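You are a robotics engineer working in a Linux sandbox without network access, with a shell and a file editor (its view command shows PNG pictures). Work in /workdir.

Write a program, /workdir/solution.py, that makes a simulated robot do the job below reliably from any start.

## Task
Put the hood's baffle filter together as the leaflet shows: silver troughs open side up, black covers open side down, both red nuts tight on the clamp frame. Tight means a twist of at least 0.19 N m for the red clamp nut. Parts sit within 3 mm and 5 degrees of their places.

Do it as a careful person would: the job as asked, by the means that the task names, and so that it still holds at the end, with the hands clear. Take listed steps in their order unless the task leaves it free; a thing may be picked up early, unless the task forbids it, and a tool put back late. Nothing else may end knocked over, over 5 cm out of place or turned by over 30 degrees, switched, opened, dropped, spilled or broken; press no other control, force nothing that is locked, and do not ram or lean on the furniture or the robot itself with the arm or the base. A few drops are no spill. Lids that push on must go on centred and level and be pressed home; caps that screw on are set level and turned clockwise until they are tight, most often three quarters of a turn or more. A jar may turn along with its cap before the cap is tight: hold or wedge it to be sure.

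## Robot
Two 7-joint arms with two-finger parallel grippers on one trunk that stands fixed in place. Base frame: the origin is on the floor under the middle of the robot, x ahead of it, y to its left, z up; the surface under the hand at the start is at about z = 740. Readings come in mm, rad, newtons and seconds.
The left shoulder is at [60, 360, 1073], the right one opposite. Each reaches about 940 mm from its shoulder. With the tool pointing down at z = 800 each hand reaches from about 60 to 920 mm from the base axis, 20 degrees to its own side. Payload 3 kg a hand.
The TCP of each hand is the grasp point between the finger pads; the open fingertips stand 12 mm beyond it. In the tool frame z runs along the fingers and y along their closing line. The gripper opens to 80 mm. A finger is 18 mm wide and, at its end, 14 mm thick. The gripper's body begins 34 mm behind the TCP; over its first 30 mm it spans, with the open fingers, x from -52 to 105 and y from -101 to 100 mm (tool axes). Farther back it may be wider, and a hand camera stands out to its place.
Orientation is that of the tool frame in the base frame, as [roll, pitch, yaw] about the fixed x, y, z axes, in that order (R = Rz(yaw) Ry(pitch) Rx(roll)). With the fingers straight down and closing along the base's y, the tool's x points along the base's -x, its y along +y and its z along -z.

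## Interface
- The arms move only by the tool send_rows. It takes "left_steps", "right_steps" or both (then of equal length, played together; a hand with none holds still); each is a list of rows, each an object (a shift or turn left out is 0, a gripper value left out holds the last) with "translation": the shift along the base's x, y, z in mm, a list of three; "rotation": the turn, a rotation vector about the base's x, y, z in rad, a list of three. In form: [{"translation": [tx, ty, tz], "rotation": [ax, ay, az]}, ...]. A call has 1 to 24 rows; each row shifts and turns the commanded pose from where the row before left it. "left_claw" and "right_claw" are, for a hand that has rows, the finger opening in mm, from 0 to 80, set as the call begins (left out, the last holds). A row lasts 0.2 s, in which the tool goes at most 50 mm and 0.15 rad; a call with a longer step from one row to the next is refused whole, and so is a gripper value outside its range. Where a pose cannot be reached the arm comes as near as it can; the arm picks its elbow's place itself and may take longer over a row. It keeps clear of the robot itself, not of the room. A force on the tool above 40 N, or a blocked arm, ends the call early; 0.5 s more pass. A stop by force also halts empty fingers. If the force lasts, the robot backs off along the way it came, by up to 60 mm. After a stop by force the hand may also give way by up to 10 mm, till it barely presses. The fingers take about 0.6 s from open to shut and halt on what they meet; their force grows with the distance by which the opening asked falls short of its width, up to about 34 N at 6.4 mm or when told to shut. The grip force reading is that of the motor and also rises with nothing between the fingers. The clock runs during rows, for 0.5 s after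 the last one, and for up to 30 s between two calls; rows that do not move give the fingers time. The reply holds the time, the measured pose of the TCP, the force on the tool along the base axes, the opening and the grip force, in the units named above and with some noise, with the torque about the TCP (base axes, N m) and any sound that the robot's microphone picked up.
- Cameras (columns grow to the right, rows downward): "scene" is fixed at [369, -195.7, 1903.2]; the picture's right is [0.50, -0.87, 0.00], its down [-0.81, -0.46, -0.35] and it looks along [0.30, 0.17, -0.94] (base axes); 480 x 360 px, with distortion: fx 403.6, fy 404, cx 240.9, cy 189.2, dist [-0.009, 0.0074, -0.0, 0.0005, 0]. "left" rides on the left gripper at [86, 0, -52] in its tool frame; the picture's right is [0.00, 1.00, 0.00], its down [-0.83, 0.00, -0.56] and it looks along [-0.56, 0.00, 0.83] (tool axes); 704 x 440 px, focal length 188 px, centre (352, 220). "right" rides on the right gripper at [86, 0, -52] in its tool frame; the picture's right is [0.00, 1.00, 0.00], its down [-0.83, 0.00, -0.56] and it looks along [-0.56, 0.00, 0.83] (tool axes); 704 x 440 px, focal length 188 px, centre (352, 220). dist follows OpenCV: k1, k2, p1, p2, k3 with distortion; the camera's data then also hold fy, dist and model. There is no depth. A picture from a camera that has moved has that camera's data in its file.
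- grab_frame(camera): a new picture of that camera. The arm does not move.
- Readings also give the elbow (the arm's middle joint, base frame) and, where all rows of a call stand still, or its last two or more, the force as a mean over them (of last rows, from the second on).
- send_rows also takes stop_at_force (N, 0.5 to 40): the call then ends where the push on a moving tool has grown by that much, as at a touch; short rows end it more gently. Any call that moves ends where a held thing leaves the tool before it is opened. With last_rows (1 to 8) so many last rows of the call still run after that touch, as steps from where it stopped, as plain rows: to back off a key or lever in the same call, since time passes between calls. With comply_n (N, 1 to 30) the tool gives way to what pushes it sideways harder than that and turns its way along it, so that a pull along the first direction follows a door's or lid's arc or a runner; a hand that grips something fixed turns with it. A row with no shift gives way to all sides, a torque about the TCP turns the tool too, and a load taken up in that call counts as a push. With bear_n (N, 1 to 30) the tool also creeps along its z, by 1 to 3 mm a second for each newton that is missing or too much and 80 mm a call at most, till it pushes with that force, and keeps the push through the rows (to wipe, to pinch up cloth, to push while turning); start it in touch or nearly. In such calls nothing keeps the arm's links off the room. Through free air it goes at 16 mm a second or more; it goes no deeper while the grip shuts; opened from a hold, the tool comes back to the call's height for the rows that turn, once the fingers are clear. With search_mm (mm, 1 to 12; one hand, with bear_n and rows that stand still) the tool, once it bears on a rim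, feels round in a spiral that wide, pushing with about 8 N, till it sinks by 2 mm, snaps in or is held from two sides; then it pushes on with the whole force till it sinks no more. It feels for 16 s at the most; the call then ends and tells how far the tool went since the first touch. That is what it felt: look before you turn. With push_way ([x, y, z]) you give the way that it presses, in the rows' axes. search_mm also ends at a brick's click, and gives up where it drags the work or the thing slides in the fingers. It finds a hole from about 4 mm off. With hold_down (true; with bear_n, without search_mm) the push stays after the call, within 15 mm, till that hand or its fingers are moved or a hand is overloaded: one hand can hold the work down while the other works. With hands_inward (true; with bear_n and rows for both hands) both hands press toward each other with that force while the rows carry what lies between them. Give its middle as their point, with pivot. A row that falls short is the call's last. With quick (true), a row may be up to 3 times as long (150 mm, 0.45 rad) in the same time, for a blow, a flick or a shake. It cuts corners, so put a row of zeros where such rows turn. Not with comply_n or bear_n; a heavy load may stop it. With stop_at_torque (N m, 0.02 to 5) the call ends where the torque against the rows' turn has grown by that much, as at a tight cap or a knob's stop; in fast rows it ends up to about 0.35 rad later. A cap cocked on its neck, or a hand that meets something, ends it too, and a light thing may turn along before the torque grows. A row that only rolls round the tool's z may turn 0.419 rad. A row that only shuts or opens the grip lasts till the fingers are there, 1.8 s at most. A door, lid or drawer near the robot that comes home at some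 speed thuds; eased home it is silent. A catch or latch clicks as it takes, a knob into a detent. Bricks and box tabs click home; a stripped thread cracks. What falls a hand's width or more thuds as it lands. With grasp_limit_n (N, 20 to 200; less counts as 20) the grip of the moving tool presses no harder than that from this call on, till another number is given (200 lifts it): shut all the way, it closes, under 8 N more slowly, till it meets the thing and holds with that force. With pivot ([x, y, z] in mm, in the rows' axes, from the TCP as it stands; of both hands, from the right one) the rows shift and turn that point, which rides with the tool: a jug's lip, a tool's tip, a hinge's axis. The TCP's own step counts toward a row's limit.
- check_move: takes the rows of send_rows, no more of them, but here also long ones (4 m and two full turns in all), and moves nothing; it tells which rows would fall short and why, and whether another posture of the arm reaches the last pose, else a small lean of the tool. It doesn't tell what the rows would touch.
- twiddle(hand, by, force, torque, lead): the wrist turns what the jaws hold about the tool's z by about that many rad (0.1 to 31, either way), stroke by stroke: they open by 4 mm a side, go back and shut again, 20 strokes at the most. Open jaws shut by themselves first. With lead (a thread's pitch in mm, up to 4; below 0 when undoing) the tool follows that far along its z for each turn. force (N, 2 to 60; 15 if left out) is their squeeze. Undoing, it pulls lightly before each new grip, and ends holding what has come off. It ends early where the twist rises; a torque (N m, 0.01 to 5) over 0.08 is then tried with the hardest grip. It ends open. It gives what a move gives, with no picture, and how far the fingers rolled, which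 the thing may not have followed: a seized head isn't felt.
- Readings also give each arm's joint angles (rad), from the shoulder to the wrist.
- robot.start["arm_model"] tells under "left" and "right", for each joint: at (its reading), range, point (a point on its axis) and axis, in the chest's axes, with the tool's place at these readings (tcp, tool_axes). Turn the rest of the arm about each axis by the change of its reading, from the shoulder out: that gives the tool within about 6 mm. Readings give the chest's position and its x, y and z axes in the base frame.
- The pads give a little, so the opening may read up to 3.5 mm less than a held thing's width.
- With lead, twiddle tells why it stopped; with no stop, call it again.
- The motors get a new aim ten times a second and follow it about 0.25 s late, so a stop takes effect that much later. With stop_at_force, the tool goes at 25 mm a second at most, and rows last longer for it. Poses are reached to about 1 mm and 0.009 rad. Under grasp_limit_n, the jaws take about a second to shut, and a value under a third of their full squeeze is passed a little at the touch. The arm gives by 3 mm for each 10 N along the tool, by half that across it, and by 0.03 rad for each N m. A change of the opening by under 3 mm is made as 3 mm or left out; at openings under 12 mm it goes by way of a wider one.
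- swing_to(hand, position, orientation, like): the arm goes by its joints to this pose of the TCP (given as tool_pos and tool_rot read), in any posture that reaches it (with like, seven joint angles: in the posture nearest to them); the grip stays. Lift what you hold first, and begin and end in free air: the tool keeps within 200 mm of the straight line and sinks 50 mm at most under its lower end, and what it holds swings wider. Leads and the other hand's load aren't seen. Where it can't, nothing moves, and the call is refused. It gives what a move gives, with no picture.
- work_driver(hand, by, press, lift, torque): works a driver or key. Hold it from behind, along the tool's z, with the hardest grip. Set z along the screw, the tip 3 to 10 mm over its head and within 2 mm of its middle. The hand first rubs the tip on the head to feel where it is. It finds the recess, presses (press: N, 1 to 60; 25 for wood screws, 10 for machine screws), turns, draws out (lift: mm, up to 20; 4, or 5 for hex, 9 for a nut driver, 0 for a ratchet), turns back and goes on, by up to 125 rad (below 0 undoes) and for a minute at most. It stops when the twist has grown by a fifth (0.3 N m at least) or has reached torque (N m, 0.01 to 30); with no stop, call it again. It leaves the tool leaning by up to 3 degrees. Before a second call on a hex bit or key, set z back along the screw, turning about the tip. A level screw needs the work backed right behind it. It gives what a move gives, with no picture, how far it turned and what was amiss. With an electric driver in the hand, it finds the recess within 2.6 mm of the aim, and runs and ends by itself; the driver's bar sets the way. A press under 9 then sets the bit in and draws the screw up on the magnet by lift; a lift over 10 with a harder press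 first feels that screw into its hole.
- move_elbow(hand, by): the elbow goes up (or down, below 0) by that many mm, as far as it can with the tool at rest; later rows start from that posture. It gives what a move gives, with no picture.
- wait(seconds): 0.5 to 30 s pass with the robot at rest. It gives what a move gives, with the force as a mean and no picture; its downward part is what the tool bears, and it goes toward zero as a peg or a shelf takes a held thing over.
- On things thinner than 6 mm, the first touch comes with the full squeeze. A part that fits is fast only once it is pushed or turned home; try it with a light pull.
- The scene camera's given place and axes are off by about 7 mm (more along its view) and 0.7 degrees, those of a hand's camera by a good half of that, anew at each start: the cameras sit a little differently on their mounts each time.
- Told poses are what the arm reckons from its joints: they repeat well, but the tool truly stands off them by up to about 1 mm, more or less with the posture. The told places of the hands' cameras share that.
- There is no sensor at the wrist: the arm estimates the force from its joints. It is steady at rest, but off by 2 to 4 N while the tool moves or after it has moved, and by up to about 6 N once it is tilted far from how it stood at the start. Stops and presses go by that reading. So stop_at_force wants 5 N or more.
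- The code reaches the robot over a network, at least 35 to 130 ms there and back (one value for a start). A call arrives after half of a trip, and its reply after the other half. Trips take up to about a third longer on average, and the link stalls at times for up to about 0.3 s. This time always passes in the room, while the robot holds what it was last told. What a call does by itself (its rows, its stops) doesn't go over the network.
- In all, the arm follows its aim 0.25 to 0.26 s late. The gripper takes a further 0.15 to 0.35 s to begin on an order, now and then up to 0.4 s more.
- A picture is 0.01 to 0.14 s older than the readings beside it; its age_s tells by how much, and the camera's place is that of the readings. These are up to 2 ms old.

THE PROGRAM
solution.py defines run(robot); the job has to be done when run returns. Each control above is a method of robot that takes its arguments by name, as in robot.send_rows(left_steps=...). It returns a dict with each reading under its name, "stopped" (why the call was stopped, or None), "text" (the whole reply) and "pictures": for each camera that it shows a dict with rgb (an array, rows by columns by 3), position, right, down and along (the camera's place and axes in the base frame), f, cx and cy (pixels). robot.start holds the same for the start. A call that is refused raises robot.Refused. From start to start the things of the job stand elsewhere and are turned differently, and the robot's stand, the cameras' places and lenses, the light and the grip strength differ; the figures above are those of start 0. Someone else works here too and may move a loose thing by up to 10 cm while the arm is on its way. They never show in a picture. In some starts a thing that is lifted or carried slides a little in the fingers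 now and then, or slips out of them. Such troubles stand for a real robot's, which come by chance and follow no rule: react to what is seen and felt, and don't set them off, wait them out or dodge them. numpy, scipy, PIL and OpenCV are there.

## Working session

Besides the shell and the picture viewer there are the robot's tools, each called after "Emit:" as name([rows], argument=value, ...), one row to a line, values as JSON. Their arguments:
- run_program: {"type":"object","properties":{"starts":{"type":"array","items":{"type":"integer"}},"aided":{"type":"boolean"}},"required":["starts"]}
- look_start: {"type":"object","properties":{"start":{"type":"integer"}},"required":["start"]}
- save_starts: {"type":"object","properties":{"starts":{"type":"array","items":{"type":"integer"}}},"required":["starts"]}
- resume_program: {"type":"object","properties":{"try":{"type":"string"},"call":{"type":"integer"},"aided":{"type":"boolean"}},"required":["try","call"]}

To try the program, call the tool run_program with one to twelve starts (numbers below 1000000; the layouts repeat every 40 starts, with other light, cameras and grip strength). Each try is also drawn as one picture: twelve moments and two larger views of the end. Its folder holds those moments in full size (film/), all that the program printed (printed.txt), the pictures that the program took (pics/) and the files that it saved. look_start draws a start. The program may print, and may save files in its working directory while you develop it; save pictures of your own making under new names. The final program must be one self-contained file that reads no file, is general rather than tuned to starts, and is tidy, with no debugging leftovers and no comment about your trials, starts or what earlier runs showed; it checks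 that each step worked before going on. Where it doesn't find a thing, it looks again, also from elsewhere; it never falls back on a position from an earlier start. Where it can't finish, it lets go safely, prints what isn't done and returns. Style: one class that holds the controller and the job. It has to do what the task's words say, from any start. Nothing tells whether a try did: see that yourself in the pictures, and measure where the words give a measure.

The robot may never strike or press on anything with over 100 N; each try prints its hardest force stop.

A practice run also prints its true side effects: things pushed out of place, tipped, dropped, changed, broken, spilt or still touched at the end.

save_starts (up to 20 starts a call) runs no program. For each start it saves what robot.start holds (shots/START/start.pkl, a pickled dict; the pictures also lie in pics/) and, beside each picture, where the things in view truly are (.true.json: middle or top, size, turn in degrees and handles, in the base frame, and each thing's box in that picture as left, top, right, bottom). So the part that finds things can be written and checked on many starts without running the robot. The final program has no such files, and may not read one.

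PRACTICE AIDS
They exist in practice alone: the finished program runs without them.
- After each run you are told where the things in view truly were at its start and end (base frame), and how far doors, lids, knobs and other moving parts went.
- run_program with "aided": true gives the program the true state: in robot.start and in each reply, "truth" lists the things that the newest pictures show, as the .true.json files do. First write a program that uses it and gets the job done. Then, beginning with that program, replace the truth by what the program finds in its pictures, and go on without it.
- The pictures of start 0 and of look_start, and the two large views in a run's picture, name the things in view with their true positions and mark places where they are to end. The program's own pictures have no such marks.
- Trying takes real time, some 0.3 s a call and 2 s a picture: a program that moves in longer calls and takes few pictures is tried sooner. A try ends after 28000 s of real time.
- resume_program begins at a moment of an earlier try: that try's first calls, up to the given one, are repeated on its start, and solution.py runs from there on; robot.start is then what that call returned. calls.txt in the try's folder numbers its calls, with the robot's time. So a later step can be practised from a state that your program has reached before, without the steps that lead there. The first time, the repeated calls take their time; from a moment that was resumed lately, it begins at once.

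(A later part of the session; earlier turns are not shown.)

```bash
cd /workdir; sed -n 520,1040p core.py
```

```text
            down = nut.T[2, 3] < TABLE + 30.2
            if down and firm >= 2:
                nut.seat = seat
                break
            if self.gap('nut', axis, nut.T, flat=True) > 3:
                axis = nut.T
            self.roll(hand, self.roll_room(hand, -1))
            self.settle(hand, pose(*axis[:2, 3], TABLE + 45.5, heading(self.tool(hand) @ DOWN)) @ DOWN, 0.9)
            self.grip(hand, 0, grasp_limit_n=NUT_GRIP)
            if abs(self.opening(hand) - hold.width) > 2.5:
                break
            firm += self.stroke(hand, test=down) > TIGHT
        self.grip(hand, hold.wide, grasp_limit_n=200)
        self.rise(hand)
        if nut.seat is None:
            self.locate(hand, nut)

    def stroke(self, hand, test):
        """Turns the gripped nut and lets go of it. Returns the twist that it bore last.

        On a tight nut the fingers slip from knurl to knurl, so a test goes on in short steps to where they bear best.
        """
        def twist():
            return self.state[hand + '_wrist_torque'][2]

        self.roll(hand, self.roll_room(hand, 1) - 1.1 * test)
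        felt = [twist()]
        while test and len(felt) < 12 and (len(felt) < 7 or felt[-1] < max(felt) - 0.06):
            self.roll(hand, 0.1)
            felt.append(twist())
        self.grip(hand, HOLDS['nut'].release)
        return felt[-1] - twist()

    def set_down(self, goal):
        """Lays the held part on the mat."""
        hand, part = self.held.hand, self.held.part
        self.travel(hand, raised(goal, self.tallest() + 12 - TABLE) @ inv(self.held.T))
        if not self.holding():
            return self.recover()
        self.glide({hand: raised(goal, 10) @ inv(self.held.T)}, step=15)
        for _ in range(2):
            if self.lower(hand, raised(goal, 0.5) @ inv(self.held.T)):
                break
        self.held, part.T = None, goal
        self.grip(hand, HOLDS[part.kind].wide)
        self.rise(hand)
        if part.kind == 'nut':
            self.locate(hand, part)

    def let_go(self):
        """Lays whatever is held on a free spot of the mat, or else back where it came from."""
        held = self.held
        if held and self.holding():
            self.lift()
            spots = (spot for spare in (30, 10, -8) for spot in self.spots(held.part, held.hand, inv(held.T), spare))
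            self.set_down(next(spots, held.origin))
        self.held = None

    def recover(self):
        """After a slip or a miss: frees the hand and finds out anew where things lie."""
        held = self.held
        if self.holding():
            self.let_go()
            self.survey()
            for part in [part for part in self.parts if part.seat is not None and self.on_top(part)]:
                if not self.press_home(part, part.seat):
                    self.locate(held.hand, part)
        else:
            self.held = None
            self.locate(held.hand, held.part)

    def on_top(self, part):
        """Whether this seated part lies free, with nothing on it and no nut holding it."""
        later = [other for other in self.parts if other.kind != part.kind and (other.seat or 0) > part.seat]
        return part.kind != 'nut' and all(other.kind == 'cover' and np.linalg.norm((other.T - part.T)[:2, 3]) > 40 for other in later)

    def shift_frame(self, plan):
        """Slides the frame by a rail to where the hands can work on it."""
        if self.take_hold(plan):
            self.glide({plan.hand: plan.goal @ inv(self.frame.T) @ self.aim[plan.hand]}, step=8)
            self.move_frame(plan.goal)
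            self.grip(plan.hand, HOLDS['frame'].release)
            self.rise(plan.hand)
            self.survey()

    def drag(self, plan):
        """Presses the shut fingertips on a part that cannot be gripped and draws it to where it can."""
        hand = plan.hand
        if self.approach(plan, 0):
            self.lower(hand, raised(plan.part.T @ plan.grip, 1))
            self.bear(hand, 6, rows=3)
            n = int(np.linalg.norm(plan.shift) / 7) + 1
            self.bear(hand, 6, rows=n, shift=plan.shift / n)
            plan.part.T = pose(*plan.shift) @ plan.part.T
            self.rise(hand)
            if not self.on_mat(plan.part):
                self.locate(hand, plan.part)

    # ------------------------------------------------------------------ planning

    def others(self, part):
        return [(other.kind, other.T) for other in [self.frame, *self.parts] if other is not part]

    def tallest(self):
        """The height of the highest thing that a carried part has to clear."""
        return max(carry(T, corners(SHAPES[kind].hull[0]))[:, 2].max() for kind, T in self.others(self.held and self.held.part))

    def move_frame(self, T):
        for part in self.parts:
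            if part.seat is not None:
                part.T = T @ inv(self.frame.T) @ part.T
        self.frame.T = T

    @staticmethod
    def gap(kind, A, B, flat=False):
        """How far a corner of the shape lies from itself between two poses, along the second one's axes."""
        if kind == 'nut':
            return abs(A - B)[:2 if flat else 3, 3].max()
        points = corners(SHAPES[kind].hull[0])
        return abs(carry(inv(B) @ A, points) - points)[:, :2 if flat else 3].max()

    @staticmethod
    def wrist(hand, T):
        """The way from the shoulder to the middle of the wrist at this pose of the tool."""
        line = T[:3, 3] - 207 * T[:3, 2] - SHOULDER[hand]
        out = line - (line @ T[:3, 2]) * T[:3, 2]
        return line - 88 * out / np.linalg.norm(out)

    @staticmethod
    def wrist_roll(hand, T):
        """About where the last joint stands at this pose of the tool."""
        x, y = T[:2, 3] - SHOULDER[hand][:2]
        return wrap(SIDE[hand] * (heading(T @ DOWN) - np.arctan2(y, x)) + 0.785) - 0.785

    def room(self, points):
        """How far the points keep from the walls and from the leaning leaflet."""
        x, y, z = carry(inv(self.leaflet), points).T
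        leaflet = np.max([0.9 * (0.47 * z - 96 - x), abs(y) - 210, z - 265], axis=0)
        return min(leaflet.min(), self.mat.left + 5 - points[:, 1].max(), self.mat.back - points[:, 0].max())

    def can_go(self, hand, T, spare=0.0, reach=698.0):
        """Whether the arm reaches this pose of the tool, with the hand clear of walls, leaflet and table."""
        stretch = np.linalg.norm(self.wrist(hand, T))
        if not (245 + spare < stretch < reach - spare and T[1, 3] * SIDE[hand] > -260 + spare):
            return False
        points = carry(T, GRIPPER)
        return (-3.2 + spare / 100 < self.wrist_roll(hand, T) < 1.7 - spare / 100
                and self.room(points) > 14 + spare and points[:, 2].min() > TABLE + 5)

    def clearance(self, points, part):
        """How far the points keep from all things but this part."""
        least = 99.0
        for kind, T in self.others(part):
            local = carry(inv(T), points)
            local = local[box_distance(SHAPES[kind].hull, local) < 30]
            if len(local):
                least = min(least, box_distance(SHAPES[kind].boxes, local).min())
        return least

    def hand_fits(self, T, opening, part, margin):
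        fingers = carry(T, finger_points(opening))
        return (fingers[:, 2].min() > TABLE + 0.5 and self.clearance(fingers, part) > margin
                and self.clearance(carry(T, GRIPPER), part) > 6)

    def hulls_apart(self, part, T):
        """How far the part at T keeps from the other things that are not fixed to it, seen from above."""
        own = SHAPES[part.kind].hull
        least = 99.0
        for other in [self.frame, *self.parts]:
            if other is not part and other.seat is None and np.linalg.norm(other.T[:2, 3] - T[:2, 3]) < 340:
                hull = SHAPES[other.kind].hull
                for A, B, a, b in ((T, other.T, own, hull), (other.T, T, hull, own)):
                    points = carry(inv(B) @ A, wire(a * [1, 1, 0], 12)) * [1, 1, 0] + [0, 0, 7]
                    least = min(least, box_distance(b, points).min())
        return least

    def lies_well(self, part, T, margin):
        """Whether the part would lie on the mat at T, apart from everything else."""
        points = carry(T, wire(SHAPES[part.kind].hull, 20))
        return (points[:, 0].min() > self.mat.near + 10 and points[:, 1].min() > self.mat.right
                and self.room(points) > min(margin, 5) and self.hulls_apart(part, T) > margin)

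    def grips(self, part, tilts=(0, 8, 16, -10, -20, -30)):
        """The ways to hold the part, as (cost, turn, pose of the tool in the part's axes)."""
        if self.tipped(part):
            return self.tipped_grips(part)
        hold, ways = HOLDS[part.kind], []
        for turn, back, side, depth, tilt in itertools.product(hold.turns, hold.backs, hold.sides, hold.depths, np.radians(tilts)):
            height = hold.top - depth + 12 * np.cos(tilt) + 9 * abs(np.sin(tilt))
            cost = abs(back - hold.backs[0]) / 15 + 12 * abs(tilt) + hold.depths[0] - depth
            ways.append((cost, turn, pose(yaw=turn) @ pose(-back, side, height, pitch=-tilt) @ DOWN))
        return ways

    def tipped_grips(self, nut):
        """The ways to hold a tipped nut across its rim; those that can bring it nearer to upright cost less."""
        ways, axis = [], nut.T[:3, 2]
        for turn, tilt, x, z in itertools.product(np.arange(24) * np.pi / 12, np.radians((22, 10, 0, -20, -38)), (0, -4, 4), (4, 8, 10.5)):
            T = pose(*carry(nut.T, NUT_MIDDLE)[0], heading(self.frame.T) + turn, -tilt) @ DOWN @ pose(x, 0, -z)
            if abs(T[:3, 1] @ axis) < 0.3:
                grip = inv(nut.T) @ T
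                ways.append((12 * self.best_lean(grip)[0] + z / 4 + abs(x) / 8 + 10 * abs(T[:3, 1] @ axis), turn, grip))
        return ways

    @staticmethod
    def best_lean(grip):
        """The tool's lean that brings a nut in this grip nearest to upright, after how far off that leaves it."""
        leans = np.radians((22, 10, 0, -20, -35, -48, -60))
        off = np.arccos(np.clip((pose(pitch=-leans) @ DOWN @ inv(grip))[:, 2, 2], -1, 1))
        return min(zip(np.maximum(off, 0.25) + 0.1 * abs(leans), leans))

    def picks(self, parts, **how):
        """Every way in which a hand can grip one of the parts, best first.

        The hand may lean less than a part that lies askew; the jaws then square the part by the skew.
        """
        plans = []
        for part, hand in itertools.product(parts, SIDE):
            fallen = not self.on_mat(part)
            shares = (0, 0.5, 1) if fallen and not self.tipped(part) else (0,)
            for (cost, turn, grip), share in itertools.product(self.grips(part, **how), shares):
                lean = np.arcsin((part.T @ grip)[2, 1])
                skew = pose(roll=-share * lean)
                T = part.T @ grip @ inv(skew)
                if abs(share * lean) < 0.5 and self.can_go(hand, T, reach=STRETCHED):
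                    key = self.next_seat(), hand, grip.tobytes()
                    cost += (abs(self.wrist_roll(hand, T)) / 2 + (hand != self.active) + 3 * (not self.can_go(hand, T))
                             + np.linalg.norm(T[:2, 3] - self.frame.T[:2, 3]) / 300 + 15 * abs(share * lean) + self.tried[key])
                    plans.append(SimpleNamespace(hand=hand, part=part, turn=turn, grip=inv(part.T) @ T, skew=skew, key=key,
                                                 cost=cost, margin=0.5 if fallen else 2.5))
        for plan in sorted(plans, key=lambda plan: plan.cost):
            if self.hand_fits(plan.part.T @ plan.grip, HOLDS[plan.part.kind].wide, plan.part, plan.margin):
                yield plan

    def release_height(self, part, place, grip):
        """The lowest height of the part over its place at which the fingers can open, or None."""
        hold = HOLDS[part.kind]
        fingers = carry(place @ grip, finger_points(hold.release))
        for lift in np.arange(0 if part.kind == 'clamp' else 2, hold.drop + 0.1, 0.5):
            if self.clearance(fingers + [0, 0, lift], part) > 1.3:
                return place[2, 3] + lift - TABLE
        return None

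    def can_set(self, hand, kind, T, spare=0.0):
        """Whether the hand can work at this pose of the tool over a seat; over a nut it has to turn all round."""
        if kind == 'nut':
            return T[2, 2] < -0.999 and all(self.can_go(hand, self.over(hand, T, T[2, 3], SIDE[hand] * roll), spare)
                                            for roll in np.linspace(-2.9, 1.5, 9))
        return self.can_go(hand, T, spare)

    def seat_hands(self, seat, frame, spare=0.0):
        """The hands that could fill the seat with the frame at this pose."""
        kind, place, side = SEATS[seat]
        hold = HOLDS[kind]
        tools = [frame @ place @ pose(0, side, hold.top + 3, turn) @ pose(-hold.backs[0]) @ DOWN for turn in HALVES]
        return [hand for hand in SIDE if any(self.can_set(hand, kind, T, spare) for T in tools)]

    def direct_plan(self, seat, parts):
        """The best way to take one of the parts straight to the seat, or None."""
        kind, place, _ = SEATS[seat]
        hands, best = self.seat_hands(seat, self.frame.T), None
        for plan in self.picks(parts, **({'tilts': (0,)} if kind == 'nut' else {})):
            if best and plan.cost > best.cost:
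                break
            grip = plan.grip @ plan.skew
            for turn in HOLDS[kind].turns if plan.hand in hands else ():
                where = self.frame.T @ place @ pose(yaw=turn)
                cost = plan.cost + abs(self.wrist_roll(plan.hand, where @ grip)) / 2
                if ((not best or cost < best.cost) and self.can_set(plan.hand, kind, where @ grip)
                        and self.can_go(plan.hand, where @ grip) and self.release_height(plan.part, where, grip) is not None):
                    best = SimpleNamespace(**{**vars(plan), 'cost': cost, 'seat': place @ pose(yaw=turn)})
        return best

    def would_do(self, part, T, test):
        """The result of test() if the part lay at T."""
        real, part.T = part.T, T
        result = test()
        part.T = real
        return result

    def spots(self, part, hand, grip, spare):
        """Free places on the mat at which the hand can lay the part down with this grip, nearest first."""
        turns = np.radians((0,) if part.kind == 'nut' else (0, 45, -45, 90, -90))
        places = itertools.product(range(400, 760, 40), range(-320, 321, 40), turns)
        for x, y, turn in sorted(places, key=lambda place: np.linalg.norm(place[:2] - part.T[:2, 3]) + 40 * abs(place[2])):
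            T = pose(x, y, TABLE, heading(part.T) + turn)
            if self.can_go(hand, T @ grip, spare) and self.lies_well(part, T, 28):
                yield T

    def relay_plan(self, seat, parts):
        """A way to carry one of the parts to a free spot from which it can go straight to the seat, or None."""
        hands, tried = self.seat_hands(seat, self.frame.T), set()
        for plan in self.picks(parts):
            part = plan.part
            if (id(part), plan.hand, plan.turn) not in tried:
                tried.add((id(part), plan.hand, plan.turn))
                for plan.goal in self.spots(part, plan.hand, plan.grip @ plan.skew, 10):
                    if (any(self.can_go(hand, self.over(hand, plan.goal, TABLE + 20), 35) for hand in hands)
                            and self.would_do(part, plan.goal, lambda: self.direct_plan(seat, [part]))):
                        return plan
        return None

    def righting_plan(self, nut):
        """A way to take a tipped nut and to let it go low over the mat, turned towards upright, or None."""
        for plan in itertools.islice(self.picks([nut]), 12):
            hand, lean = plan.hand, self.best_lean(plan.grip)[1]
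            leaning = pose(pitch=-lean) @ DOWN
            height = TABLE + 1.5 - carry(leaning, np.vstack([GRIPPER, finger_points(0)]))[:, 2].min()
            for spot, turn in itertools.product(self.spots(nut, hand, raised(DOWN, 20), 30), (0, -0.7, 0.7)):
                T = self.over(hand, spot, height, turn) @ DOWN @ leaning
                T = raised(T, max(0, TABLE - carry(T @ inv(plan.grip), SHAPES['nut'].points)[:, 2].min()))
                if self.can_go(hand, raised(T, 5), 25) and self.hand_fits(T, HOLDS['nut'].wide, nut, 20):
                    plan.goal = T @ inv(plan.grip)
                    return plan
        return None

    def presses(self, part):
        """The best ways for the shut fingertips to press on the part, as (hand, pose of the tool in the part's axes)."""
        ways, fingers, base = [], finger_points(0), np.eye(4)
        if self.tipped(part):
            base = inv(part.T) @ pose(*carry(part.T, NUT_MIDDLE)[0, :2], carry(part.T, SHAPES['nut'].points)[:, 2].max() - 14.5)
        for hand, (x, y, z), yaw, tilt in itertools.product(SIDE, HOLDS[part.kind].spots, np.arange(24) * np.pi / 12,
                                                            np.radians((0, 8, 15, -15, -25, -35))):
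            grip = base @ pose(x, y, z, yaw, -tilt) @ pose(9 * np.sign(tilt), 0, 12) @ DOWN
            T = part.T @ grip
            if self.can_go(hand, T, -12):
                ways.append((np.hypot(x, 2 * y) / 30 + 5 * abs(tilt) + abs(self.wrist_roll(hand, T)) / 2
                             + self.tried[self.next_seat(), hand, grip.tobytes()]
                             + 2 * sum(not self.can_go(hand, T, spare) for spare in (0, -4, -8)), hand, grip))
        ways = (way[1:] for way in sorted(ways, key=lambda way: way[0]))
        return list(itertools.islice(((hand, grip) for hand, grip in ways if self.hand_fits(part.T @ grip, 0, part, 3)
                                      and box_distance(SHAPES[part.kind].boxes, carry(grip, fingers)).min() > -0.1), 30))

    def drag_plan(self, parts):
        """Where to press on one of the parts and which way to draw it so that it can be gripped."""
        def squeeze(part, shift):
            return self.clearance(carry(pose(*shift) @ part.T, SHAPES[part.kind].points), part)

        sunk = not self.on_mat(parts[0]) and carry(parts[0].T, SHAPES[parts[0].kind].points)[:, 2].min() < TABLE + 22
        in_frame = sunk and self.hulls_apart(parts[0], parts[0].T) < 0
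        shifts = [length * np.array([np.cos(way), np.sin(way)]) for length in ((12, 25, 40) if in_frame else (45, 70, 100, 130, 160))
                  for way in heading(self.frame.T) * in_frame + np.arange(16) * np.pi / 8]
        if in_frame:
            shifts.sort(key=lambda shift: min(squeeze(parts[0], share * shift) for share in (0.3, 0.7)) < squeeze(parts[0], (0, 0)) - 1)
        options = [(part, self.presses(part)) for part in parts]
        for margin, (part, presses), shift in itertools.product((8, 0, -99), options, shifts):
            goal = pose(*shift) @ part.T
            fit = next((press for press in presses if self.can_go(press[0], goal @ press[1])), None)
            if (fit and all(self.lies_well(part, pose(*share * shift) @ part.T, margin) for share in (1, 0.7, 0.4))
                    and self.would_do(part, pose(*0.7 * shift) @ part.T, lambda: any(self.picks([part])))):
                hand, grip = fit
                return SimpleNamespace(hand=hand, part=part, grip=grip, shift=shift, key=(self.next_seat(), hand, grip.tobytes()))
        raise RuntimeError('cannot get at the next ' + parts[0].kind)

    def frame_plan(self, seat):
        """A grip on a rail and a short way for the frame that brings the open seats within reach, or None.

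        While loose parts are in the way, this waits for as long as the next seat can be filled as it is.
        """
        frame, seats = self.frame, range(seat, len(SEATS))
        if all(self.seat_hands(later, frame.T) for later in seats):
            return None
        urgent = not self.seat_hands(seat, frame.T)
        plans = list(self.picks([frame], tilts=(0,)))
        shifts = sorted(itertools.product(range(-150, 31, 15), range(-135, 136, 15)), key=np.linalg.norm)
        for needed, margin in [(seats, 12)] + [([seat], 12), ([seat], 3), ([seat], -99)] * urgent:
            for x, y in shifts:
                goal = pose(x, y) @ frame.T
                plan = next((plan for plan in plans if self.can_go(plan.hand, goal @ plan.grip)), None)
                if (plan and all(self.seat_hands(later, goal, 8) for later in needed[::-1])
                        and all(self.lies_well(frame, pose(x * share, y * share) @ frame.T, margin) for share in (1, 0.5))):
                    plan.goal = goal
                    return plan
        if urgent:
            raise RuntimeError('cannot bring the frame within reach')
        return None

    @staticmethod
    def over(hand, T, height, turn=0.0):
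        """The pose of the hand pointing down over a place, turned by so much from straight out."""
        x, y = T[:2, 3] - SHOULDER[hand][:2]
        return pose(*T[:2, 3], height, np.arctan2(y, x) + turn) @ DOWN

    def vantage(self, hand, T, turn):
        """A pose from which the hand looks down at a place, as near to it as the hand can turn freely."""
        way = np.array([560, 60 * SIDE[hand]]) - T[:2, 3]
        for share in np.linspace(0, 1, 26):
            near = pose(*share * way) @ T
            if all(self.can_go(hand, self.over(hand, near, LOOK_HEIGHT, angle), 10) for angle in (-1.5, -0.75, 0, 0.75, 1.5)):
                break
        return self.over(hand, near, LOOK_HEIGHT, turn)

    # ------------------------------------------------------------------ moving

    def call(self, control, **arguments):
        """Uses a control of the robot. Returns why it was stopped, or None."""
        reply = getattr(self.robot, control)(**arguments)
        self.state.update(reply)
        return reply['stopped']

    def tool(self, hand):
        return pose(*self.state[hand + '_tool_pos'], *self.state[hand + '_tool_rot'][::-1])

    def opening(self, hand):
        return self.state[hand + '_opening']

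    def holding(self):
        hold = HOLDS[self.held.part.kind]
        return self.opening(self.held.hand) > 0.5 * hold.width

    def track_held(self):
        """After a move: notes where the held part is now, or where it was lost."""
        slipped = 'left the tool' in self.state['text']
        if slipped:
            self.call('wait', seconds=1)
        if slipped or self.holding():
            self.held.part.T = self.tool(self.held.hand) @ self.held.T
        self.held.lost = not self.holding()

    def follow(self, paths, claw=None, **options):
        """Sends the hands through lists of poses, a row each. Returns why they were stopped, or None."""
        for first in range(0, max(map(len, paths.values())), 24):
            arguments = dict(options)
            for hand, path in paths.items():
                arguments[hand + '_steps'] = rows = []
                for T in path[first:first + 24]:
                    turn = Rotation.from_matrix(T[:3, :3] @ self.aim[hand][:3, :3].T).as_rotvec()
                    rows.append({'translation': (T - self.aim[hand])[:3, 3].tolist(), 'rotation': turn.tolist()})
                    self.aim[hand] = T
                if claw is not None:
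                    arguments[hand + '_claw'] = claw
            stopped = self.call('send_rows', **arguments)
            if 'out of reach' in self.state['text']:
                stopped = stopped or 'out of reach'
            if self.held and not self.held.lost:
                self.track_held()
            if stopped or 'bear_n' in options:
                self.aim.update({hand: self.tool(hand) for hand in paths})
            if stopped:
                return stopped
        return None

    def course(self, hand, start, goal):
        """Start and change of the six numbers of a move, the wrist turning the way that it has room for."""
        a, b = unpack(start @ DOWN), unpack(goal @ DOWN)
        change = b - a
        swing = np.diff([np.arctan2(p[1] - SHOULDER[hand][1], p[0] - SHOULDER[hand][0]) for p in (a, b)])[0]
        change[3] = wrap(change[3])
        roll = self.wrist_roll(hand, start)
        roll += 2 * np.pi * np.round((self.state[hand + '_joint angles'][6] - roll) / (2 * np.pi)) * (start is self.aim[hand])
        if abs(change[3]) > 0.3:
            change[3] = swing + SIDE[hand] * (self.wrist_roll(hand, goal) - roll)
        return a, change

    def glide(self, goals, step=45, claw=None, **options):
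        """Moves the hands straight to their goals, easing into them."""
        courses = {hand: self.course(hand, self.aim[hand], goal) for hand, goal in goals.items()}
        rows = max(max(np.linalg.norm(d[:3]) / step, abs(d[3:]).sum() / min(0.14, step / 250)) for _, d in courses.values())
        ease = max(0.0, 1 - 0.12 / max(rows, 1e-6))
        shares = [*np.linspace(0, ease, int(rows) + 2)[1:], 1, 1]
        paths = {hand: [pose(*(a + share * d)) @ DOWN for share in shares] for hand, (a, d) in courses.items()}
        return self.follow(paths, claw, **options)

    def travel(self, hand, goal, claw=None):
        """Goes to the goal over the parts, turning where the hand and its load keep clear of walls and leaflet."""
        if not self.held:
            self.rise(hand)
            self.unwind(hand)
        points = GRIPPER
        if self.held:
            points = np.vstack([points, carry(self.held.T, wire(SHAPES[self.held.part.kind].hull, 25))])
        start, routes = self.aim[hand], []
        for share, inward in itertools.product((0.5, 0, 1), (0, 50, 100, 160, 240)):
            via = start[:3, 3] * (1 - share) + goal[:3, 3] * share
            way = np.array([560, 60 * SIDE[hand], via[2]]) - via
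            via = via + way * min(1, inward / (np.linalg.norm(way) + 1))
            routes.append([pose(*via - T[:3, 3]) @ T for T in (start, goal)] + [goal])

        def room(T):
            return min(self.room(carry(T, points)), STRETCHED + 4 - np.linalg.norm(self.wrist(hand, T)))

        def tightest(route):
            legs = [self.course(hand, A, B) for A, B in zip([start, *route], route)]
            elbow = [self.mat.left - 200 - max(a[1], a[1] + d[1]) for a, d in legs if abs(d[3]) > 0.6]
            return min(elbow + [room(pose(*(a + share * d)) @ DOWN) for a, d in legs for share in np.linspace(0, 1, 13)])

        enough = min(12, room(start), room(goal)) - 2
        for T in max([[goal], *routes], key=lambda route: min(tightest(route), enough)):
            if self.glide({hand: T}, step=25 if self.held else 45, claw=claw):
                return
            if T is not goal:
                self.unwind(hand)

    def rise(self, hand):
        """Lifts the empty hand straight up to where it clears all parts."""
        if self.aim[hand][2, 3] < LOOK_HEIGHT - 25:
            self.glide({hand: raised(self.aim[hand], LOOK_HEIGHT - self.aim[hand][2, 3])}, step=15)

    def unwind(self, hand):
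        """Brings the elbow back over the line from shoulder to hand, where it keeps off the wall."""
        joints, T = self.state[hand + '_joint angles'], self.tool(hand)
        if abs(joints[2]) > 0.25 and T[2, 2] < -0.99 and not self.held:
            x, y, z = self.wrist(hand, T)
            stretch = min(np.linalg.norm([x, y, z]), 715)
            shoulder = np.arctan2(np.hypot(x, y), z) - np.arccos((stretch ** 2 - 47620) / (653.2 * stretch)) - 0.255
            elbow = np.arccos((stretch ** 2 - 260960) / 256580) + 0.467
            like = [-SIDE[hand] * np.arctan2(y, x), shoulder, 0, elbow, 0, np.pi - shoulder - elbow, self.wrist_roll(hand, T)]
            try:
                self.call('swing_to', hand=hand, position=self.state[hand + '_tool_pos'],
                          orientation=self.state[hand + '_tool_rot'], like=[float(angle) for angle in like])
            except self.robot.Refused:
                return
            self.aim[hand] = self.tool(hand)

    def use(self, hand):
        """Makes this the working hand, or none, with the other one parked high."""
        if self.active not in (None, hand):
            self.travel(self.active, PARK[self.active])
        self.active = hand

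    def settle(self, hand, goal, tolerance):
        """Corrects the pose by the readings. False if it stays far off or bears on something.
```

```bash
cd /workdir; sed -n 1040,1553p core.py
```

```text
        """Corrects the pose by the readings. False if it stays far off or bears on something.

        The arm ignores tiny steps, so each correction goes up and back.
        """
        marks = np.array([[90.0, 0, 10], [-90.0, 0, 10]])
        for attempt in range(7):
            error = carry(goal, marks) - carry(self.tool(hand), marks)
            if abs(error[:, :2]).max() < tolerance and abs(error[:, 2]).max() < tolerance + 0.6:
                break
            if self.state[hand + '_contact_force'][2] > 12:
                return False
            change = unpack(inv(self.tool(hand)) @ goal)
            far = abs(error).max() > 3
            T = self.aim[hand] @ pose(*change * (1 if far else 0.8 if attempt == 0 else 0.5))
            if far:
                self.glide({hand: T}, step=15)
            else:
                self.follow({hand: [raised(T, 6) @ pose(yaw=-0.04), T, T]})
        return abs(carry(goal, marks) - carry(self.tool(hand), marks)).max() < 2.5

    def lower(self, hand, goal, step=5):
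        """Goes down gently to the goal's height. False if it is stopped short of it."""
        drop = goal[2, 3] - self.tool(hand)[2, 3]
        n = int(abs(drop) / step) + 1
        path = [raised(self.aim[hand], drop * min(k + 1, n) / n) for k in range(n + 1)]
        return not self.follow({hand: path}, stop_at_force=7) or self.tool(hand)[2, 3] < goal[2, 3] + 1.5

    def bear(self, hand, force, rows=1, shift=(0, 0), **options):
        """Presses down with this force while the hand shifts by so much a row."""
        path = [pose(*np.multiply(shift, k + 1)) @ self.aim[hand] for k in range(rows)]
        return self.follow({hand: path}, bear_n=force, push_way=[0, 0, -1], **options)

    def grip(self, hand, opening, **options):
        self.follow({hand: [self.aim[hand]]}, claw=opening, **options)

    def roll_room(self, hand, way):
        """How far the hand can still turn clockwise (way 1) or back (way -1), with its sign."""
        joint = self.state[hand + '_joint angles'][6]
        return way * 1.13 * max(0.0, 1.65 - joint if way * SIDE[hand] < 0 else joint + 2.9)

    def roll(self, hand, angle, **options):
        """Turns the hand clockwise about its own axis."""
        n = int(abs(angle) / 0.41) + 1
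        return self.follow({hand: [self.aim[hand] @ pose(yaw=angle * (k + 1) / n) for k in range(n)]}, **options)

    # ------------------------------------------------------------------ seeing

    def look(self, hand):
        self.call('grab_frame', camera=hand)
        return self.make_view(hand, self.state['pictures'][hand], self.tool(hand), self.opening(hand))

    def make_view(self, hand, picture, tool, opening):
        """A picture made ready for measuring, with the hand's own fingers masked out."""
        told = pose(*picture['position'])
        told[:3, :3] = Rotation.from_matrix(np.array([picture['right'], picture['down'], picture['along']]).T).as_matrix()
        rgb = picture['rgb'].astype(np.float32)
        log = np.log(cv2.GaussianBlur(rgb, (0, 0), 0.8) + 8)
        root = cv2.GaussianBlur(np.sqrt(rgb / 255), (0, 0), 0.6)
        grey = root.mean(2, keepdims=True)
        view = SimpleNamespace(hand=hand, told=told, tool=tool, f=picture['f'], centre=np.array([picture['cx'], picture['cy']]),
                               tone=grey + 2.5 * cv2.GaussianBlur(root - grey, (0, 0), 0.7), light=log.mean(2),
                               green=log[..., 1] - (log[..., 0] + log[..., 2]) / 2, red=log[..., 0] - log[..., 1],
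                               glow=rgb[..., 0] - rgb[..., 1])
        own = np.zeros(rgb.shape[:2], np.uint8)
        for box in [*finger_boxes(opening), PALM]:
            pixels = self.project(view, carry(tool, corners(box)))[0]
            cv2.fillConvexPoly(own, cv2.convexHull(pixels.round().astype(np.int32)), 1)
        margin = (61, 29) if (self.mount[hand] == np.eye(4)).all() else (7, 7)
        view.clear = 1 - cv2.dilate(own, np.ones(margin, np.uint8))
        view.gaps = self.edge_gaps(view.tone, view.clear > 0)
        return view

    def camera(self, view):
        return view.told @ self.mount[view.hand]

    def project(self, view, points, camera=None):
        """Pixels and depths of points."""
        camera = self.camera(view) if camera is None else camera
        local = (points - camera[:3, 3]) @ camera[:3, :3]
        depth = np.maximum(local[..., 2], 1e-3)
        return np.clip(local[..., :2] / depth[..., None] * view.f + view.centre, -9999, 9999), depth

    @staticmethod
    def read(image, pixels, how=cv2.INTER_LINEAR):
        """The image at the pixels (a 2-D array of them), and zero outside it."""
        return cv2.remap(image, pixels.astype(np.float32), None, how)

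    def top_map(self, views):
        """The table from above: where it is not bare green mat, where it is red, and how light it is."""
        X, Y = np.meshgrid(MAP_X, MAP_Y, indexing='ij')
        grid = np.dstack([X, Y, np.full(X.shape, TABLE + 8)])
        middle = (abs(X - 620) < 280) & (abs(Y) < 430)
        total, sums = np.zeros(X.shape), np.zeros((3,) + X.shape)
        for view in views:
            pixels = self.project(view, grid)[0]
            ray = grid - self.camera(view)[:3, 3]
            far = np.linalg.norm(ray, axis=2)
            seen = (self.read(view.clear, pixels, cv2.INTER_NEAREST) > 0) & (-ray[..., 2] > 0.35 * far)
            green, light = self.read(view.green, pixels), self.read(view.light, pixels)
            level = self.mat_green.setdefault(view.hand, np.percentile(green[seen & middle], 60))
            weight = seen * (ray[..., 2] / far) ** 4 * (300 / far) ** 2
            total += weight
            sums += weight * np.array([np.clip((level - green - 0.025) / 0.05, 0, 1),
                                       np.clip(self.read(view.red, pixels) / 0.3 - 0.7, 0, 1),
                                       light - np.median(light[seen & middle])])
        taken, red, light = (sums / (total + 1e-9)).astype(np.float32)
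        return SimpleNamespace(seen=total > 0, taken=taken, red=red, light=light)

    @staticmethod
    def footprint(points, origin, size):
        """The cells under sets of corners, in a map of that size whose first cell lies at origin."""
        mask = np.zeros(size, np.uint8)
        for box in points:
            cells = (box[:, :2] - origin) / CELL
            cv2.fillConvexPoly(mask, cv2.convexHull((cells[:, ::-1] * 16).round().astype(np.int32)), 1, shift=4)
        return mask

    def cells(self, T, half_x, half_y):
        """The map's cells in a rectangle about T."""
        points = carry(T, corners(np.array([[-half_x, -half_y, 0], [half_x, half_y, 0]])))
        return self.footprint([points], [MAP_X[0], MAP_Y[0]], (len(MAP_X), len(MAP_Y))) > 0

    def spot(self, image, allowed, boxes, yaws):
        """Score and pose at which the outline of the boxes (sets of corners) stands out best in the map."""
        half = int(np.linalg.norm(boxes[..., :2], axis=-1).max() / CELL) + 8
        best = (-1.0, None)
        for yaw in yaws:
            inner = self.footprint(carry(pose(yaw=yaw), boxes), -half * CELL, (2 * half + 1,) * 2)
            away = cv2.distanceTransform(1 - inner, cv2.DIST_L2, 3) * CELL
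            outer = (away > 4) & (away < 17)
            score = cv2.filter2D(image, -1, (inner / inner.sum() - outer / outer.sum()).astype(np.float32)) * allowed
            i, j = np.unravel_index(score.argmax(), score.shape)
            if score[i, j] > best[0]:
                best = (score[i, j], pose(MAP_X[i], MAP_Y[j], TABLE, yaw))
        return best

    def read_map(self, top):
        """Notes the mat's borders, the leaflet, the frame and the loose parts.

        A part thought to lie askew somewhere is forgotten if the mat holds all that are left of its kind.
        """
        def solid(boxes, T=np.eye(4)):
            return np.array([carry(T, corners(box)) for box in boxes])

        bare = cv2.morphologyEx(np.uint8((top.taken < 0.3) & top.seen), cv2.MORPH_OPEN, np.ones((5, 5)))
        patches = cv2.connectedComponents(bare)[1]
        mat = patches == np.bincount(patches[patches > 0]).argmax()
        right, left = MAP_Y[mat.sum(0) * CELL > 150][[0, -1]]
        near, back = MAP_X[mat.sum(1) * CELL > 150][[0, -1]]
        self.mat = SimpleNamespace(left=left, right=right, near=near, back=back)
        free = np.outer((MAP_X > near + 6) & (MAP_X < back - 6), (MAP_Y > right + 6) & (MAP_Y < left - 6))
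        self.leaflet = self.spot(top.taken * free, free, solid(mirrored((-96, 96, -210, 210, 0, 1))), np.radians(np.arange(-15, 16)))[1]
        free &= ~self.cells(self.leaflet @ pose(100), 200, 218)
        half_turn = np.radians(np.arange(0, 180, 3))
        fallen = [part for part in self.parts if part.seat is None and not self.on_mat(part)]
        self.parts = [part for part in self.parts if part.seat is not None]
        covered = [self.cells(part.T, *SHAPES[part.kind].size[:2] + 5) for part in fallen]
        inside = [solid(SHAPES[part.kind].boxes, inv(self.frame.T) @ part.T) for part in self.parts]

        def note(kind, T):
            self.parts.append(SimpleNamespace(kind=kind, T=T, seat=None))

        def wanted(kind):
            return sum(kind == seat[0] for seat in SEATS) - sum(kind == part.kind for part in self.parts)

        if wanted('clamp'):
            beside = free & ~np.any([self.cells(self.frame.T, 120, 100), *covered], axis=0) if inside else free
            score, T = self.spot(top.taken * beside, beside, solid(SHAPES['clamp'].boxes), half_turn)
            if score > 0.5:
                note('clamp', T)
                free &= ~self.cells(T, 124, 104)
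        yaws = heading(self.frame.T) + np.radians(np.arange(-60, 61, 3)) if inside else half_turn + np.pi / 2
        score, T = self.spot(top.taken * free, free, np.vstack([solid(SHAPES['frame'].boxes), *inside]), yaws)
        if score < 0.3:
            raise RuntimeError('cannot find the frame')
        self.frame = self.frame or SimpleNamespace(kind='frame', T=T, seat=None)
        if self.gap('frame', T, self.frame.T, flat=True) > 7:
            self.move_frame(T)
        free &= ~np.any([self.cells(T, 126, 106), *covered], axis=0)
        while wanted('nut'):
            score, T = self.spot(top.red * free, free, solid(SHAPES['nut'].boxes), [0])
            if score < 0.25:
                break
            note('nut', T)
            free &= ~self.cells(T, 22, 22)
        for _ in range(wanted('trough') + wanted('cover')):
            score, T = self.spot(top.taken * free, free, solid(mirrored((-86, 86, -20, 20, 0, 1))), half_turn)
            if score < 0.5:
                break
            length = 220 * (top.taken * free)[self.cells(T, 110, 14)].mean()
            dark = -0.4 - np.median(top.light[self.cells(T, 70, 14)])
            note('cover' if (length - 164) / 20 + dark / 0.5 > 0 else 'trough', T)
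            free &= ~self.cells(T, 95, 24)
        for part in fallen:
            if wanted(part.kind) > 0:
                self.parts.append(part)

    def find(self, view, part):
        """Measures a lying part anew. False if it is not near where it was."""
        if part is self.frame:
            return self.find_frame([view], 16)
        others, level = self.others(part), self.on_mat(part)
        turn = {} if part.kind == 'nut' else {'yaw': 10}
        T = self.search([view], part.kind, part.T, others, 2, x=22, y=18, **turn) if level else part.T
        T = self.search([view], part.kind, T, others, 0.6, x=3, y=3, **{name: 3 for name in turn})
        T, share = self.refine([view], part.kind, T, others, (FLAT[:5] + [5 if turn else 0.01]) if level else FREE)
        if share > 0.4:
            part.T = T
        return share > 0.4

    def find_frame(self, views, span):
        """Measures the frame anew, by the clamp once that lies on it. False if it is not near where it was."""
        body = next((part for part in self.parts if part.kind == 'clamp' and part.seat is not None), self.frame)
        others, T = self.others(body), body.T
        if span > 4:
            T = self.search(views, body.kind, T, others, 2, x=span, y=span, yaw=span / 2)
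        T = self.search(views, body.kind, T, others, 0.7, x=2.2, y=2.2, z=1.5, yaw=1.5)
        T, share = self.refine(views, body.kind, T, others, [3, 3, 0.5, 0.2, 0.2, 3], 3)
        if share > 0.35:
            self.move_frame(level(T, body.T[2, 3]) @ inv(body.T) @ self.frame.T)
        return share > 0.35

    def find_held(self, view, first=False):
        """Measures how the part sits in the fingers. After the first look it can only slide and tip between them."""
        part = self.held.part
        others = [(kind, raised(T, 2)) for kind, T in self.others(part)]
        T = view.tool @ self.held.T
        if part.kind == 'nut':
            found = self.search([view], 'nut', pose(*T[:3, 3], heading(view.tool)), [], 0.7, x=6, z=6)
            found, share = self.refine([view], 'nut', found, [], [2, 1, 2, 0.01, 0.01, 0.01])
            T[:3, 3] = found[:3, 3]
        else:
            starts = itertools.product((0, -1, 1), (0, -1.5, 1.5)) if first else [(0, 0)]
            sigma = [2, 1, 0.2, 1, 0.25, 1] if first else [1, 0.05, 0.1, 0.05, 0.2, 0.05]
            T, share = max((self.refine([view], part.kind, T @ pose(x, y), others, sigma, 3, 0.37) for y, x in starts), key=lambda fit: fit[1])
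            slid = self.search([view], part.kind, T, others, 1.0, 0.05, x=12, z=7, pitch=16)
            if not np.allclose(slid, T):
                slid, better = self.refine([view], part.kind, slid, others, [2, sigma[1], 1, 0.05, 1, sigma[5]], 3, 0.37)
                T, share = (slid, better) if better > share + 0.12 else (T, share)
        if share > 0.35:
            self.held.T, part.T = inv(view.tool) @ T, T
        return share > 0.35

    def seat_near(self, part):
        """The open seat that the part lies in or just over, or None."""
        for (seat, (kind, place, _)), turn in itertools.product(enumerate(SEATS), HALVES):
            if (kind == part.kind != 'nut' and not self.seated(seat)
                    and self.gap(kind, part.T, self.frame.T @ place @ pose(yaw=turn), flat=True) < 9):
                return seat
        return None

    def find_fallen(self, views, part):
        """Looks for the part in any pose near its last one, among the edges that nothing else accounts for."""
        kind, others = 'inside' if part.kind == 'trough' else part.kind, self.others(part)
        form, views, floor = SHAPES[kind], [self.unexplained(view, others) for view in views], self.heights(others)

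        def doubt(poses, slack):
            points = carry(poses.astype(np.float32), form.points[::3].astype(np.float32))
            i, j = np.moveaxis(np.clip((points[..., :2] - [MAP_X[0], MAP_Y[0]]) / CELL + 0.5, 0, np.array(floor.shape) - 1).astype(int), -1, 0)
            sunk = (floor[i, j] - points[..., 2]).max(-1)
            return 0.03 * np.clip(sunk / slack - 1, 0, 8) + 0.1 * abs(poses[..., 2, 1])
< truncated lines 262-271 >
...orm.size[1])
            steps[:, 0] = np.eye(4)
            poses = poses[:, None] @ steps
        fits = [self.refine(views, part.kind, T, others, [3, 2, 1, 0.5, 2, 2], 3)[0] for T in poses[:, 0]]
        T = self.search(views, kind, level(fits[0], TABLE), others, 0.7, x=1.5, y=1.5, yaw=1)
        T = level(self.refine(views, part.kind, T, others, FLAT, 2)[0], TABLE)
        if self.clearance(carry(T, form.points), part) > -1.2:
            fits.append(T)
        scores = np.array([np.mean([self.shown(view, kind, T, T[None], others, 0.8) for view in views])
                           - doubt(T, 1.2) + 0.08 * (T[2, 3] == TABLE) for T in fits])
        if scores.max() > 0.3:
            part.T = fits[scores.argmax()]
        return scores.max() > 0.3

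    def heights(self, things):
        """A map of how high the solid parts of these things stand."""
        floor = np.full((len(MAP_X), len(MAP_Y)), TABLE, np.float32)
        for kind, T in things:
            for box in SHAPES[kind].boxes:
                points = carry(T, corners(box))
                floor = np.maximum(floor, points[1::2, 2].min() * self.footprint([points], [MAP_X[0], MAP_Y[0]], floor.shape))
        return cv2.erode(floor, np.ones((3, 3)))

    def landings(self, part, n):
        """Random poses in which the part may have come to rest; most are nearly level."""
        form, dice = SHAPES[part.kind], self.dice
        x, y, _, yaw = unpack(part.T)[:4]
        spread = dice.choice([0.3, 1], n)
        pitch, roll = dice.choice([0, 0.2, 0.2], n) * dice.normal(size=n), dice.choice([0, 0.3], n) * dice.normal(size=n)
        T = pose(dice.normal(x, 40 * spread), dice.normal(y, 40 * spread), 0, dice.normal(yaw, 0.4 * spread), pitch, roll)
        lowest = carry(T, corners(form.hull[0]))[..., 2].min(1)
        return raised(T, TABLE - lowest + dice.choice([0, 32], n) * dice.random(n))[:, None]

    def find_nut(self, views, nut):
        """Looks for a lost nut, which may lie any way up. The best pose meets the edges and fills what is red, and no more."""
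        form, others, middle = SHAPES['nut'], self.others(nut), self.reddest(views, nut)
        sights = [self.red_rays(view, middle, others) for view in views]
        count = sum(len(red) for _, red, _ in sights)
        if count < 150:
            return False

        def score(T):
            lines = [self.outline(view, 'nut', T, others) for view in views]
            met = sum((self.match(view, T[None], line.points, line.ways, 0.8)[0] - 0.3) * len(line.points)
                      for view, line in zip(views, lines) if len(line.points))
            filled = sum(self.blocked(form.boxes + [[-1], [1]], T, red, eye).sum() - self.blocked(form.boxes, T, other, eye).sum()
                         for eye, red, other in sights)
            points = carry(T, form.points)
            sunk = -min(points[:, 2].min() - TABLE, self.clearance(points, nut))
            return filled / count + met / 1000 - 0.02 * max(0, sunk - 1)

        def fit(T):
            T = self.search(views, 'nut', T, others, 0.8, x=2, y=2, z=2)
            return self.refine(views, 'nut', T, others, [3, 3, 3, 30, 30, 0.01], 3)[0]

        ways = [(2 * np.pi * k / n, tilt) for tilt in np.radians(np.arange(0, 181, 22.5))
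                for n in [1 + int(14 * np.sin(tilt))] for k in range(n)]
        rough = [self.search(views, 'nut', pose(*middle, *way) @ pose(z=-9), others, 2, x=6, y=6, z=6) for way in ways]
        fits = [fit(T) for T in sorted(rough, key=score)[-12:]]
        fits += [fit(T @ pose(z=20, pitch=np.pi)) for T in sorted(fits, key=score)[-4:]]
        T = max(fits, key=score)
        if score(T) < 0.6:
            return False
        if T[2, 2] > 0.97 and T[2, 3] < TABLE + 3:
            T = level(self.refine(views, 'nut', level(T, TABLE), others, FLAT, 3)[0], TABLE)
        nut.T = T
        return True

    def red_rays(self, view, middle, others):
        """The eye, and the ends of its rays past a point: those that are surely red, and those that are surely not."""
        camera, steps = self.camera(view), np.arange(-21, 21.1, 1.4)
        eye, points = camera[:3, 3], middle + np.stack(np.meshgrid(steps, steps), -1).reshape(-1, 2) @ camera[:3, :2].T
        pixels = self.project(view, points)[0][None]
        hue, glow, clear = (self.read(image, pixels)[0] for image in (view.red, view.glow, view.clear))
        hidden = np.any([self.blocked(SHAPES[kind].boxes, T, points, eye) for kind, T in others], axis=0)
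        ends = eye + 1.3 * (points - eye)
        return eye, ends[(clear > 0) & (hue > 0.45) & (glow > 0.4 * glow.max())], ends[(clear > 0) & (hue < 0.35) & ~hidden]

    def reddest(self, views, nut):
        """The point near the nut's last place that looks red in all views, apart from the other nut."""
        steps = np.arange(-150, 151, 3.0)
        points = np.stack(np.meshgrid(steps + nut.T[0, 3], steps + nut.T[1, 3], TABLE + np.arange(4, 50, 3)), -1).reshape(len(steps), -1, 3)
        red = [self.read(cv2.GaussianBlur(np.clip(view.red / 0.3 - 0.7, 0, 1), (0, 0), 5), self.project(view, points)[0]) for view in views]
        score = np.sort(red, axis=0)[:-1].mean(0) * (carry(inv(self.leaflet), points)[..., 0] < -96)
        for kind, T in self.others(nut):
            score *= (kind != 'nut') | (np.linalg.norm(points - T[:3, 3], axis=-1) > 24)
        return points.reshape(-1, 3)[score.argmax()]

    def unexplained(self, view, known):
        """A copy of the view without the edges of the known things."""
        mask = np.zeros_like(view.clear)
        for kind, T in known:
            u, v = self.outline(view, kind, T, known).pixels.astype(int).T
            mask[v, u] = 1
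        view = SimpleNamespace(**vars(view))
        view.gaps = self.edge_gaps(view.tone, view.clear > cv2.dilate(mask, np.ones((5, 5), np.uint8)))
        return view

    def find_on_stud(self, view, nut, seat):
        """Measures the place and height of a nut on its stud, and the frame, which may have moved along."""
        T = self.search([view], 'nut', nut.T, [], 0.7, x=5, y=5, z=4)
        T, share = self.refine([view], 'nut', T, [], [1, 1, 2, 0.01, 0.01, 0.01])
        if share > 0.4:
            nut.T = T
            self.move_frame(pose(*(T - self.frame.T @ SEATS[seat][1])[:2, 3]) @ self.frame.T)
            self.find_frame([view], 8)
        return share > 0.4

    @staticmethod
    def edge_gaps(tone, where):
        """For eight directions of the normal, each pixel's distance to the nearest such edge."""
        gx, gy = (cv2.Sobel(tone, -1, *d) / 8 for d in ((1, 0), (0, 1)))
        xx, xy, yy = (cv2.GaussianBlur((a * b).sum(2), (0, 0), 1.2) for a, b in ((gx, gx), (gx, gy), (gy, gy)))
        normal = np.arctan2(2 * xy, xx - yy) / 2
        cos, sin = np.cos(normal), np.sin(normal)
        slope = np.linalg.norm(gx * cos[..., None] + gy * sin[..., None], axis=2) * 4000
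        floor = max(60, 3 * np.median(slope))
        edges = cv2.Canny((slope * cos).astype(np.int16), (slope * sin).astype(np.int16), floor, 1.8 * floor, L2gradient=True)
        masks = [(edges > 0) & where & (abs(wrap(normal - k * np.pi / 8, np.pi)) < 0.33) for k in range(8)]
        return np.array([cv2.distanceTransform(1 - mask.astype(np.uint8), cv2.DIST_L2, 5) for mask in masks])

    @staticmethod
    def blocked(boxes, T, points, eye):
        """Which points the boxes at pose T hide from the eye."""
        start, eye = carry(inv(T), points), carry(inv(T), np.atleast_2d(eye))
        ray = eye - start + 1e-9
        a = (boxes[:, 0] + 0.05 - start[:, None]) / ray[:, None]
        b = (boxes[:, 1] - 0.05 - start[:, None]) / ray[:, None]
        enter, leave = np.minimum(a, b).max(2), np.maximum(a, b).min(2)
        return ((enter < leave) & (leave > 1e-3) & (enter < 1)).any(1)

    def outline(self, view, kind, T, others):
        """The shape's edge points that the view shows, with their pixels, normals and pixels per mm."""
        form = SHAPES[kind]
        points = carry(T, form.points)
        pixels, depth = self.project(view, points)
        shown = np.flatnonzero(self.read(view.clear, pixels[None], cv2.INTER_NEAREST)[0])
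        eye = self.camera(view)[:3, 3]
        for other, place in [(kind, T), *others]:
            shown = shown[~self.blocked(SHAPES[other].boxes, place, points[shown], eye)]
        if kind == 'cover':  # Its rounded bends show only against the background.
            bend = (form.points[shown, 2] > 12) & (form.ways[shown, 0] != 0)
            shown = shown[~(bend & self.blocked(form.boxes, T, points[shown], 2 * points[shown] - eye))]
        way = self.project(view, points[shown] + form.ways[shown] @ T[:3, :3].T)[0] - pixels[shown]
        length = np.linalg.norm(way, axis=1) + 1e-9
        return SimpleNamespace(points=form.points[shown], ways=form.ways[shown], pixels=pixels[shown], scale=view.f / depth[shown],
                               normals=way[:, ::-1] * [-1, 1] / length[:, None], weight=np.minimum(3 * length, 3))

    def match(self, view, poses, points, ways, slack):
        """For each pose, the share of these edge points that lie within about slack mm of a like edge in the view."""
        local = (inv(self.camera(view)) @ poses)[:, :3].astype(np.float32)
        points, ways = np.c_[points, np.ones(len(points))].T.astype(np.float32), ways.T.astype(np.float32)
        scores, (_, rows, columns) = [], view.gaps.shape
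        for T in np.array_split(local, len(local) // 500 + 1):
            (x, y, z), (dx, dy, dz) = np.moveaxis(T @ points, 1, 0), np.moveaxis(T[..., :3] @ ways, 1, 0)
            scale = view.f / np.maximum(z, 1)
            way = np.rint(np.arctan2(dx * z - x * dz, y * dz - dy * z) * (8 / np.pi)).astype(int) % 8
            u = np.clip(x * scale + (view.centre[0] + 0.5), 0, columns - 1).astype(int)
            v = np.clip(y * scale + (view.centre[1] + 0.5), 0, rows - 1).astype(int)
            scores.append(np.exp(-0.5 * (view.gaps[way, v, u] / np.maximum(slack * scale, 1)) ** 2).mean(1))
        return np.concatenate(scores)

    def shown(self, view, kind, T, poses, others, slack):
        """The match of poses near T, on the part of the outline that can be seen at T."""
        line = self.outline(view, kind, T, others)
        if len(line.points) < 12:
            return np.zeros(len(poses))
        keep = self.dice.permutation(len(line.points))[:300]
        return self.match(view, poses, line.points[keep], line.ways[keep], slack)

    def search(self, views, kind, T, others, step, gain=0.0, **spans):
        """The best of a grid of poses about T, along its own axes, if it beats T by the gain.

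        Turns count in mm at the shape's rim.
        """
        x, y, _ = SHAPES[kind].size
        levers = {'yaw': x, 'pitch': x, 'roll': y}
        axes = [np.arange(-int(span / step), int(span / step) + 1) * step / levers.get(name, 1) for name, span in spans.items()]
        poses = T @ pose(**dict(zip(spans, (axis.ravel() for axis in np.meshgrid(*axes)))))
        scores = np.mean([self.shown(view, kind, T, poses, others, 0.7 * step) for view in views], axis=0)
        scores[len(scores) // 2] += gain
        return poses[scores.argmax()]

    def edge_offsets(self, view, line, reach):
        """How far along its normal each point of the outline has its edge, and whether it has one."""
        steps = np.arange(-reach - 1, reach + 1.01, 0.25)
        across = line.pixels[:, None] + steps[:, None] * line.normals[:, None]
        along = (line.normals[:, ::-1] * [-1, 1])[:, None]
        profile = sum(self.read(view.tone, across + k * along, cv2.INTER_CUBIC) for k in (-2, -1, 0, 1, 2)) / 5
        slope = np.linalg.norm(profile[:, 4:] - profile[:, :-4], axis=2)
        before, here, after, steps = slope[:, :-2], slope[:, 1:-1], slope[:, 2:], steps[3:-3]
        worth = ((here > before) & (here >= after) & (here > 0.022)) * np.sqrt(here) * np.exp(-2 * (steps / reach) ** 2)
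        best = (np.arange(len(worth)), worth.argmax(1))
        fine = (before - after)[best] / np.minimum((before - 2 * here + after)[best], -1e-9) / 8
        return steps[best[1]] + np.clip(fine, -0.2, 0.2), worth[best] > 0

    def refine(self, views, kind, T, others, sigma, widest=5, lenience=0.25, calibrate=False):
        """Fits the pose, and if asked the camera's mount, to the edges. Returns it with the share of edges met."""
        hand = views[0].hand
        prior = 1 / np.r_[sigma, [4, 4, 4, 1, 1, 1] if calibrate else []] ** 2
        start, mount, x, shares = T, self.mount[hand], np.zeros(12), []
        for reach in np.minimum(widest, (5, 4, 3, 2, 2, 1.5, 1.5)):
            H, g, shares = np.diag(prior), -prior * x[:len(prior)], []
            for view in views:
                line = self.outline(view, kind, T, others)
                if len(line.points) < 12:
                    return start, 0.0
                offset, found = self.edge_offsets(view, line, reach)
                moved = [self.project(view, carry(start @ nudge(d[:6]), line.points), view.told @ mount @ nudge(d[6:]))[0]
                         for d in x + 0.01 * np.eye(12)[:len(prior)]]
                J = ((np.array(moved) - line.pixels) * line.normals).sum(2).T / 0.01
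                weight = 0.1 * found * line.weight / (1 + (4 * offset / reach) ** 2)
                H, g = H + J.T @ (J * weight[:, None]), g + J.T @ (weight * offset)
                met = found & (abs(offset) < np.maximum(0.7, 0.4 * line.scale))
                whole = np.average(met, weights=line.weight)
                axis = abs(line.ways).argmax(1)
                shares += [whole] + [met[axis == k].mean() + lenience for k in (0, 1) if (axis == k).sum() > 15]
            x[:len(prior)] += np.linalg.solve(H, g)
            T = start @ nudge(x[:6])
            if calibrate:
                self.mount[hand] = mount @ nudge(x[6:])
        return T, min(shares)

    def fit_mount(self, views, frame):
        """Finds how the camera sits on its mount from views of the frame. Returns the frame and the share of edges met."""
        marks, seen = corners(SHAPES['frame'].hull[0]), []
        for view in views:
            T = self.search([view], 'frame', frame, [], 4, x=32, y=32, z=12, yaw=12)
            T = self.search([view], 'frame', T, [], 1.5, x=5, y=5, z=5, yaw=3)
            T = self.refine([view], 'frame', T, [], [5, 5, 5, 1.5, 1.5, 5])[0]
            seen.append(carry(inv(view.told) @ T, marks))

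        def misfit(x):
            wanted = carry(frame @ pose(x[0], x[1], 0, x[2] / 100), marks)
            found = [carry(view.told @ nudge(x[3:]), points) for view, points in zip(views, seen)]
            return np.r_[(found - wanted).ravel(), x[3:] / [4, 4, 4, 1, 1, 1]]

        x = least_squares(misfit, np.zeros(9)).x
        self.mount[views[0].hand] = nudge(x[3:])
        return self.refine(views, 'frame', frame @ pose(x[0], x[1], 0, x[2] / 100), [], FLAT, calibrate=True)


def run(robot):
    Job(robot).run()
```

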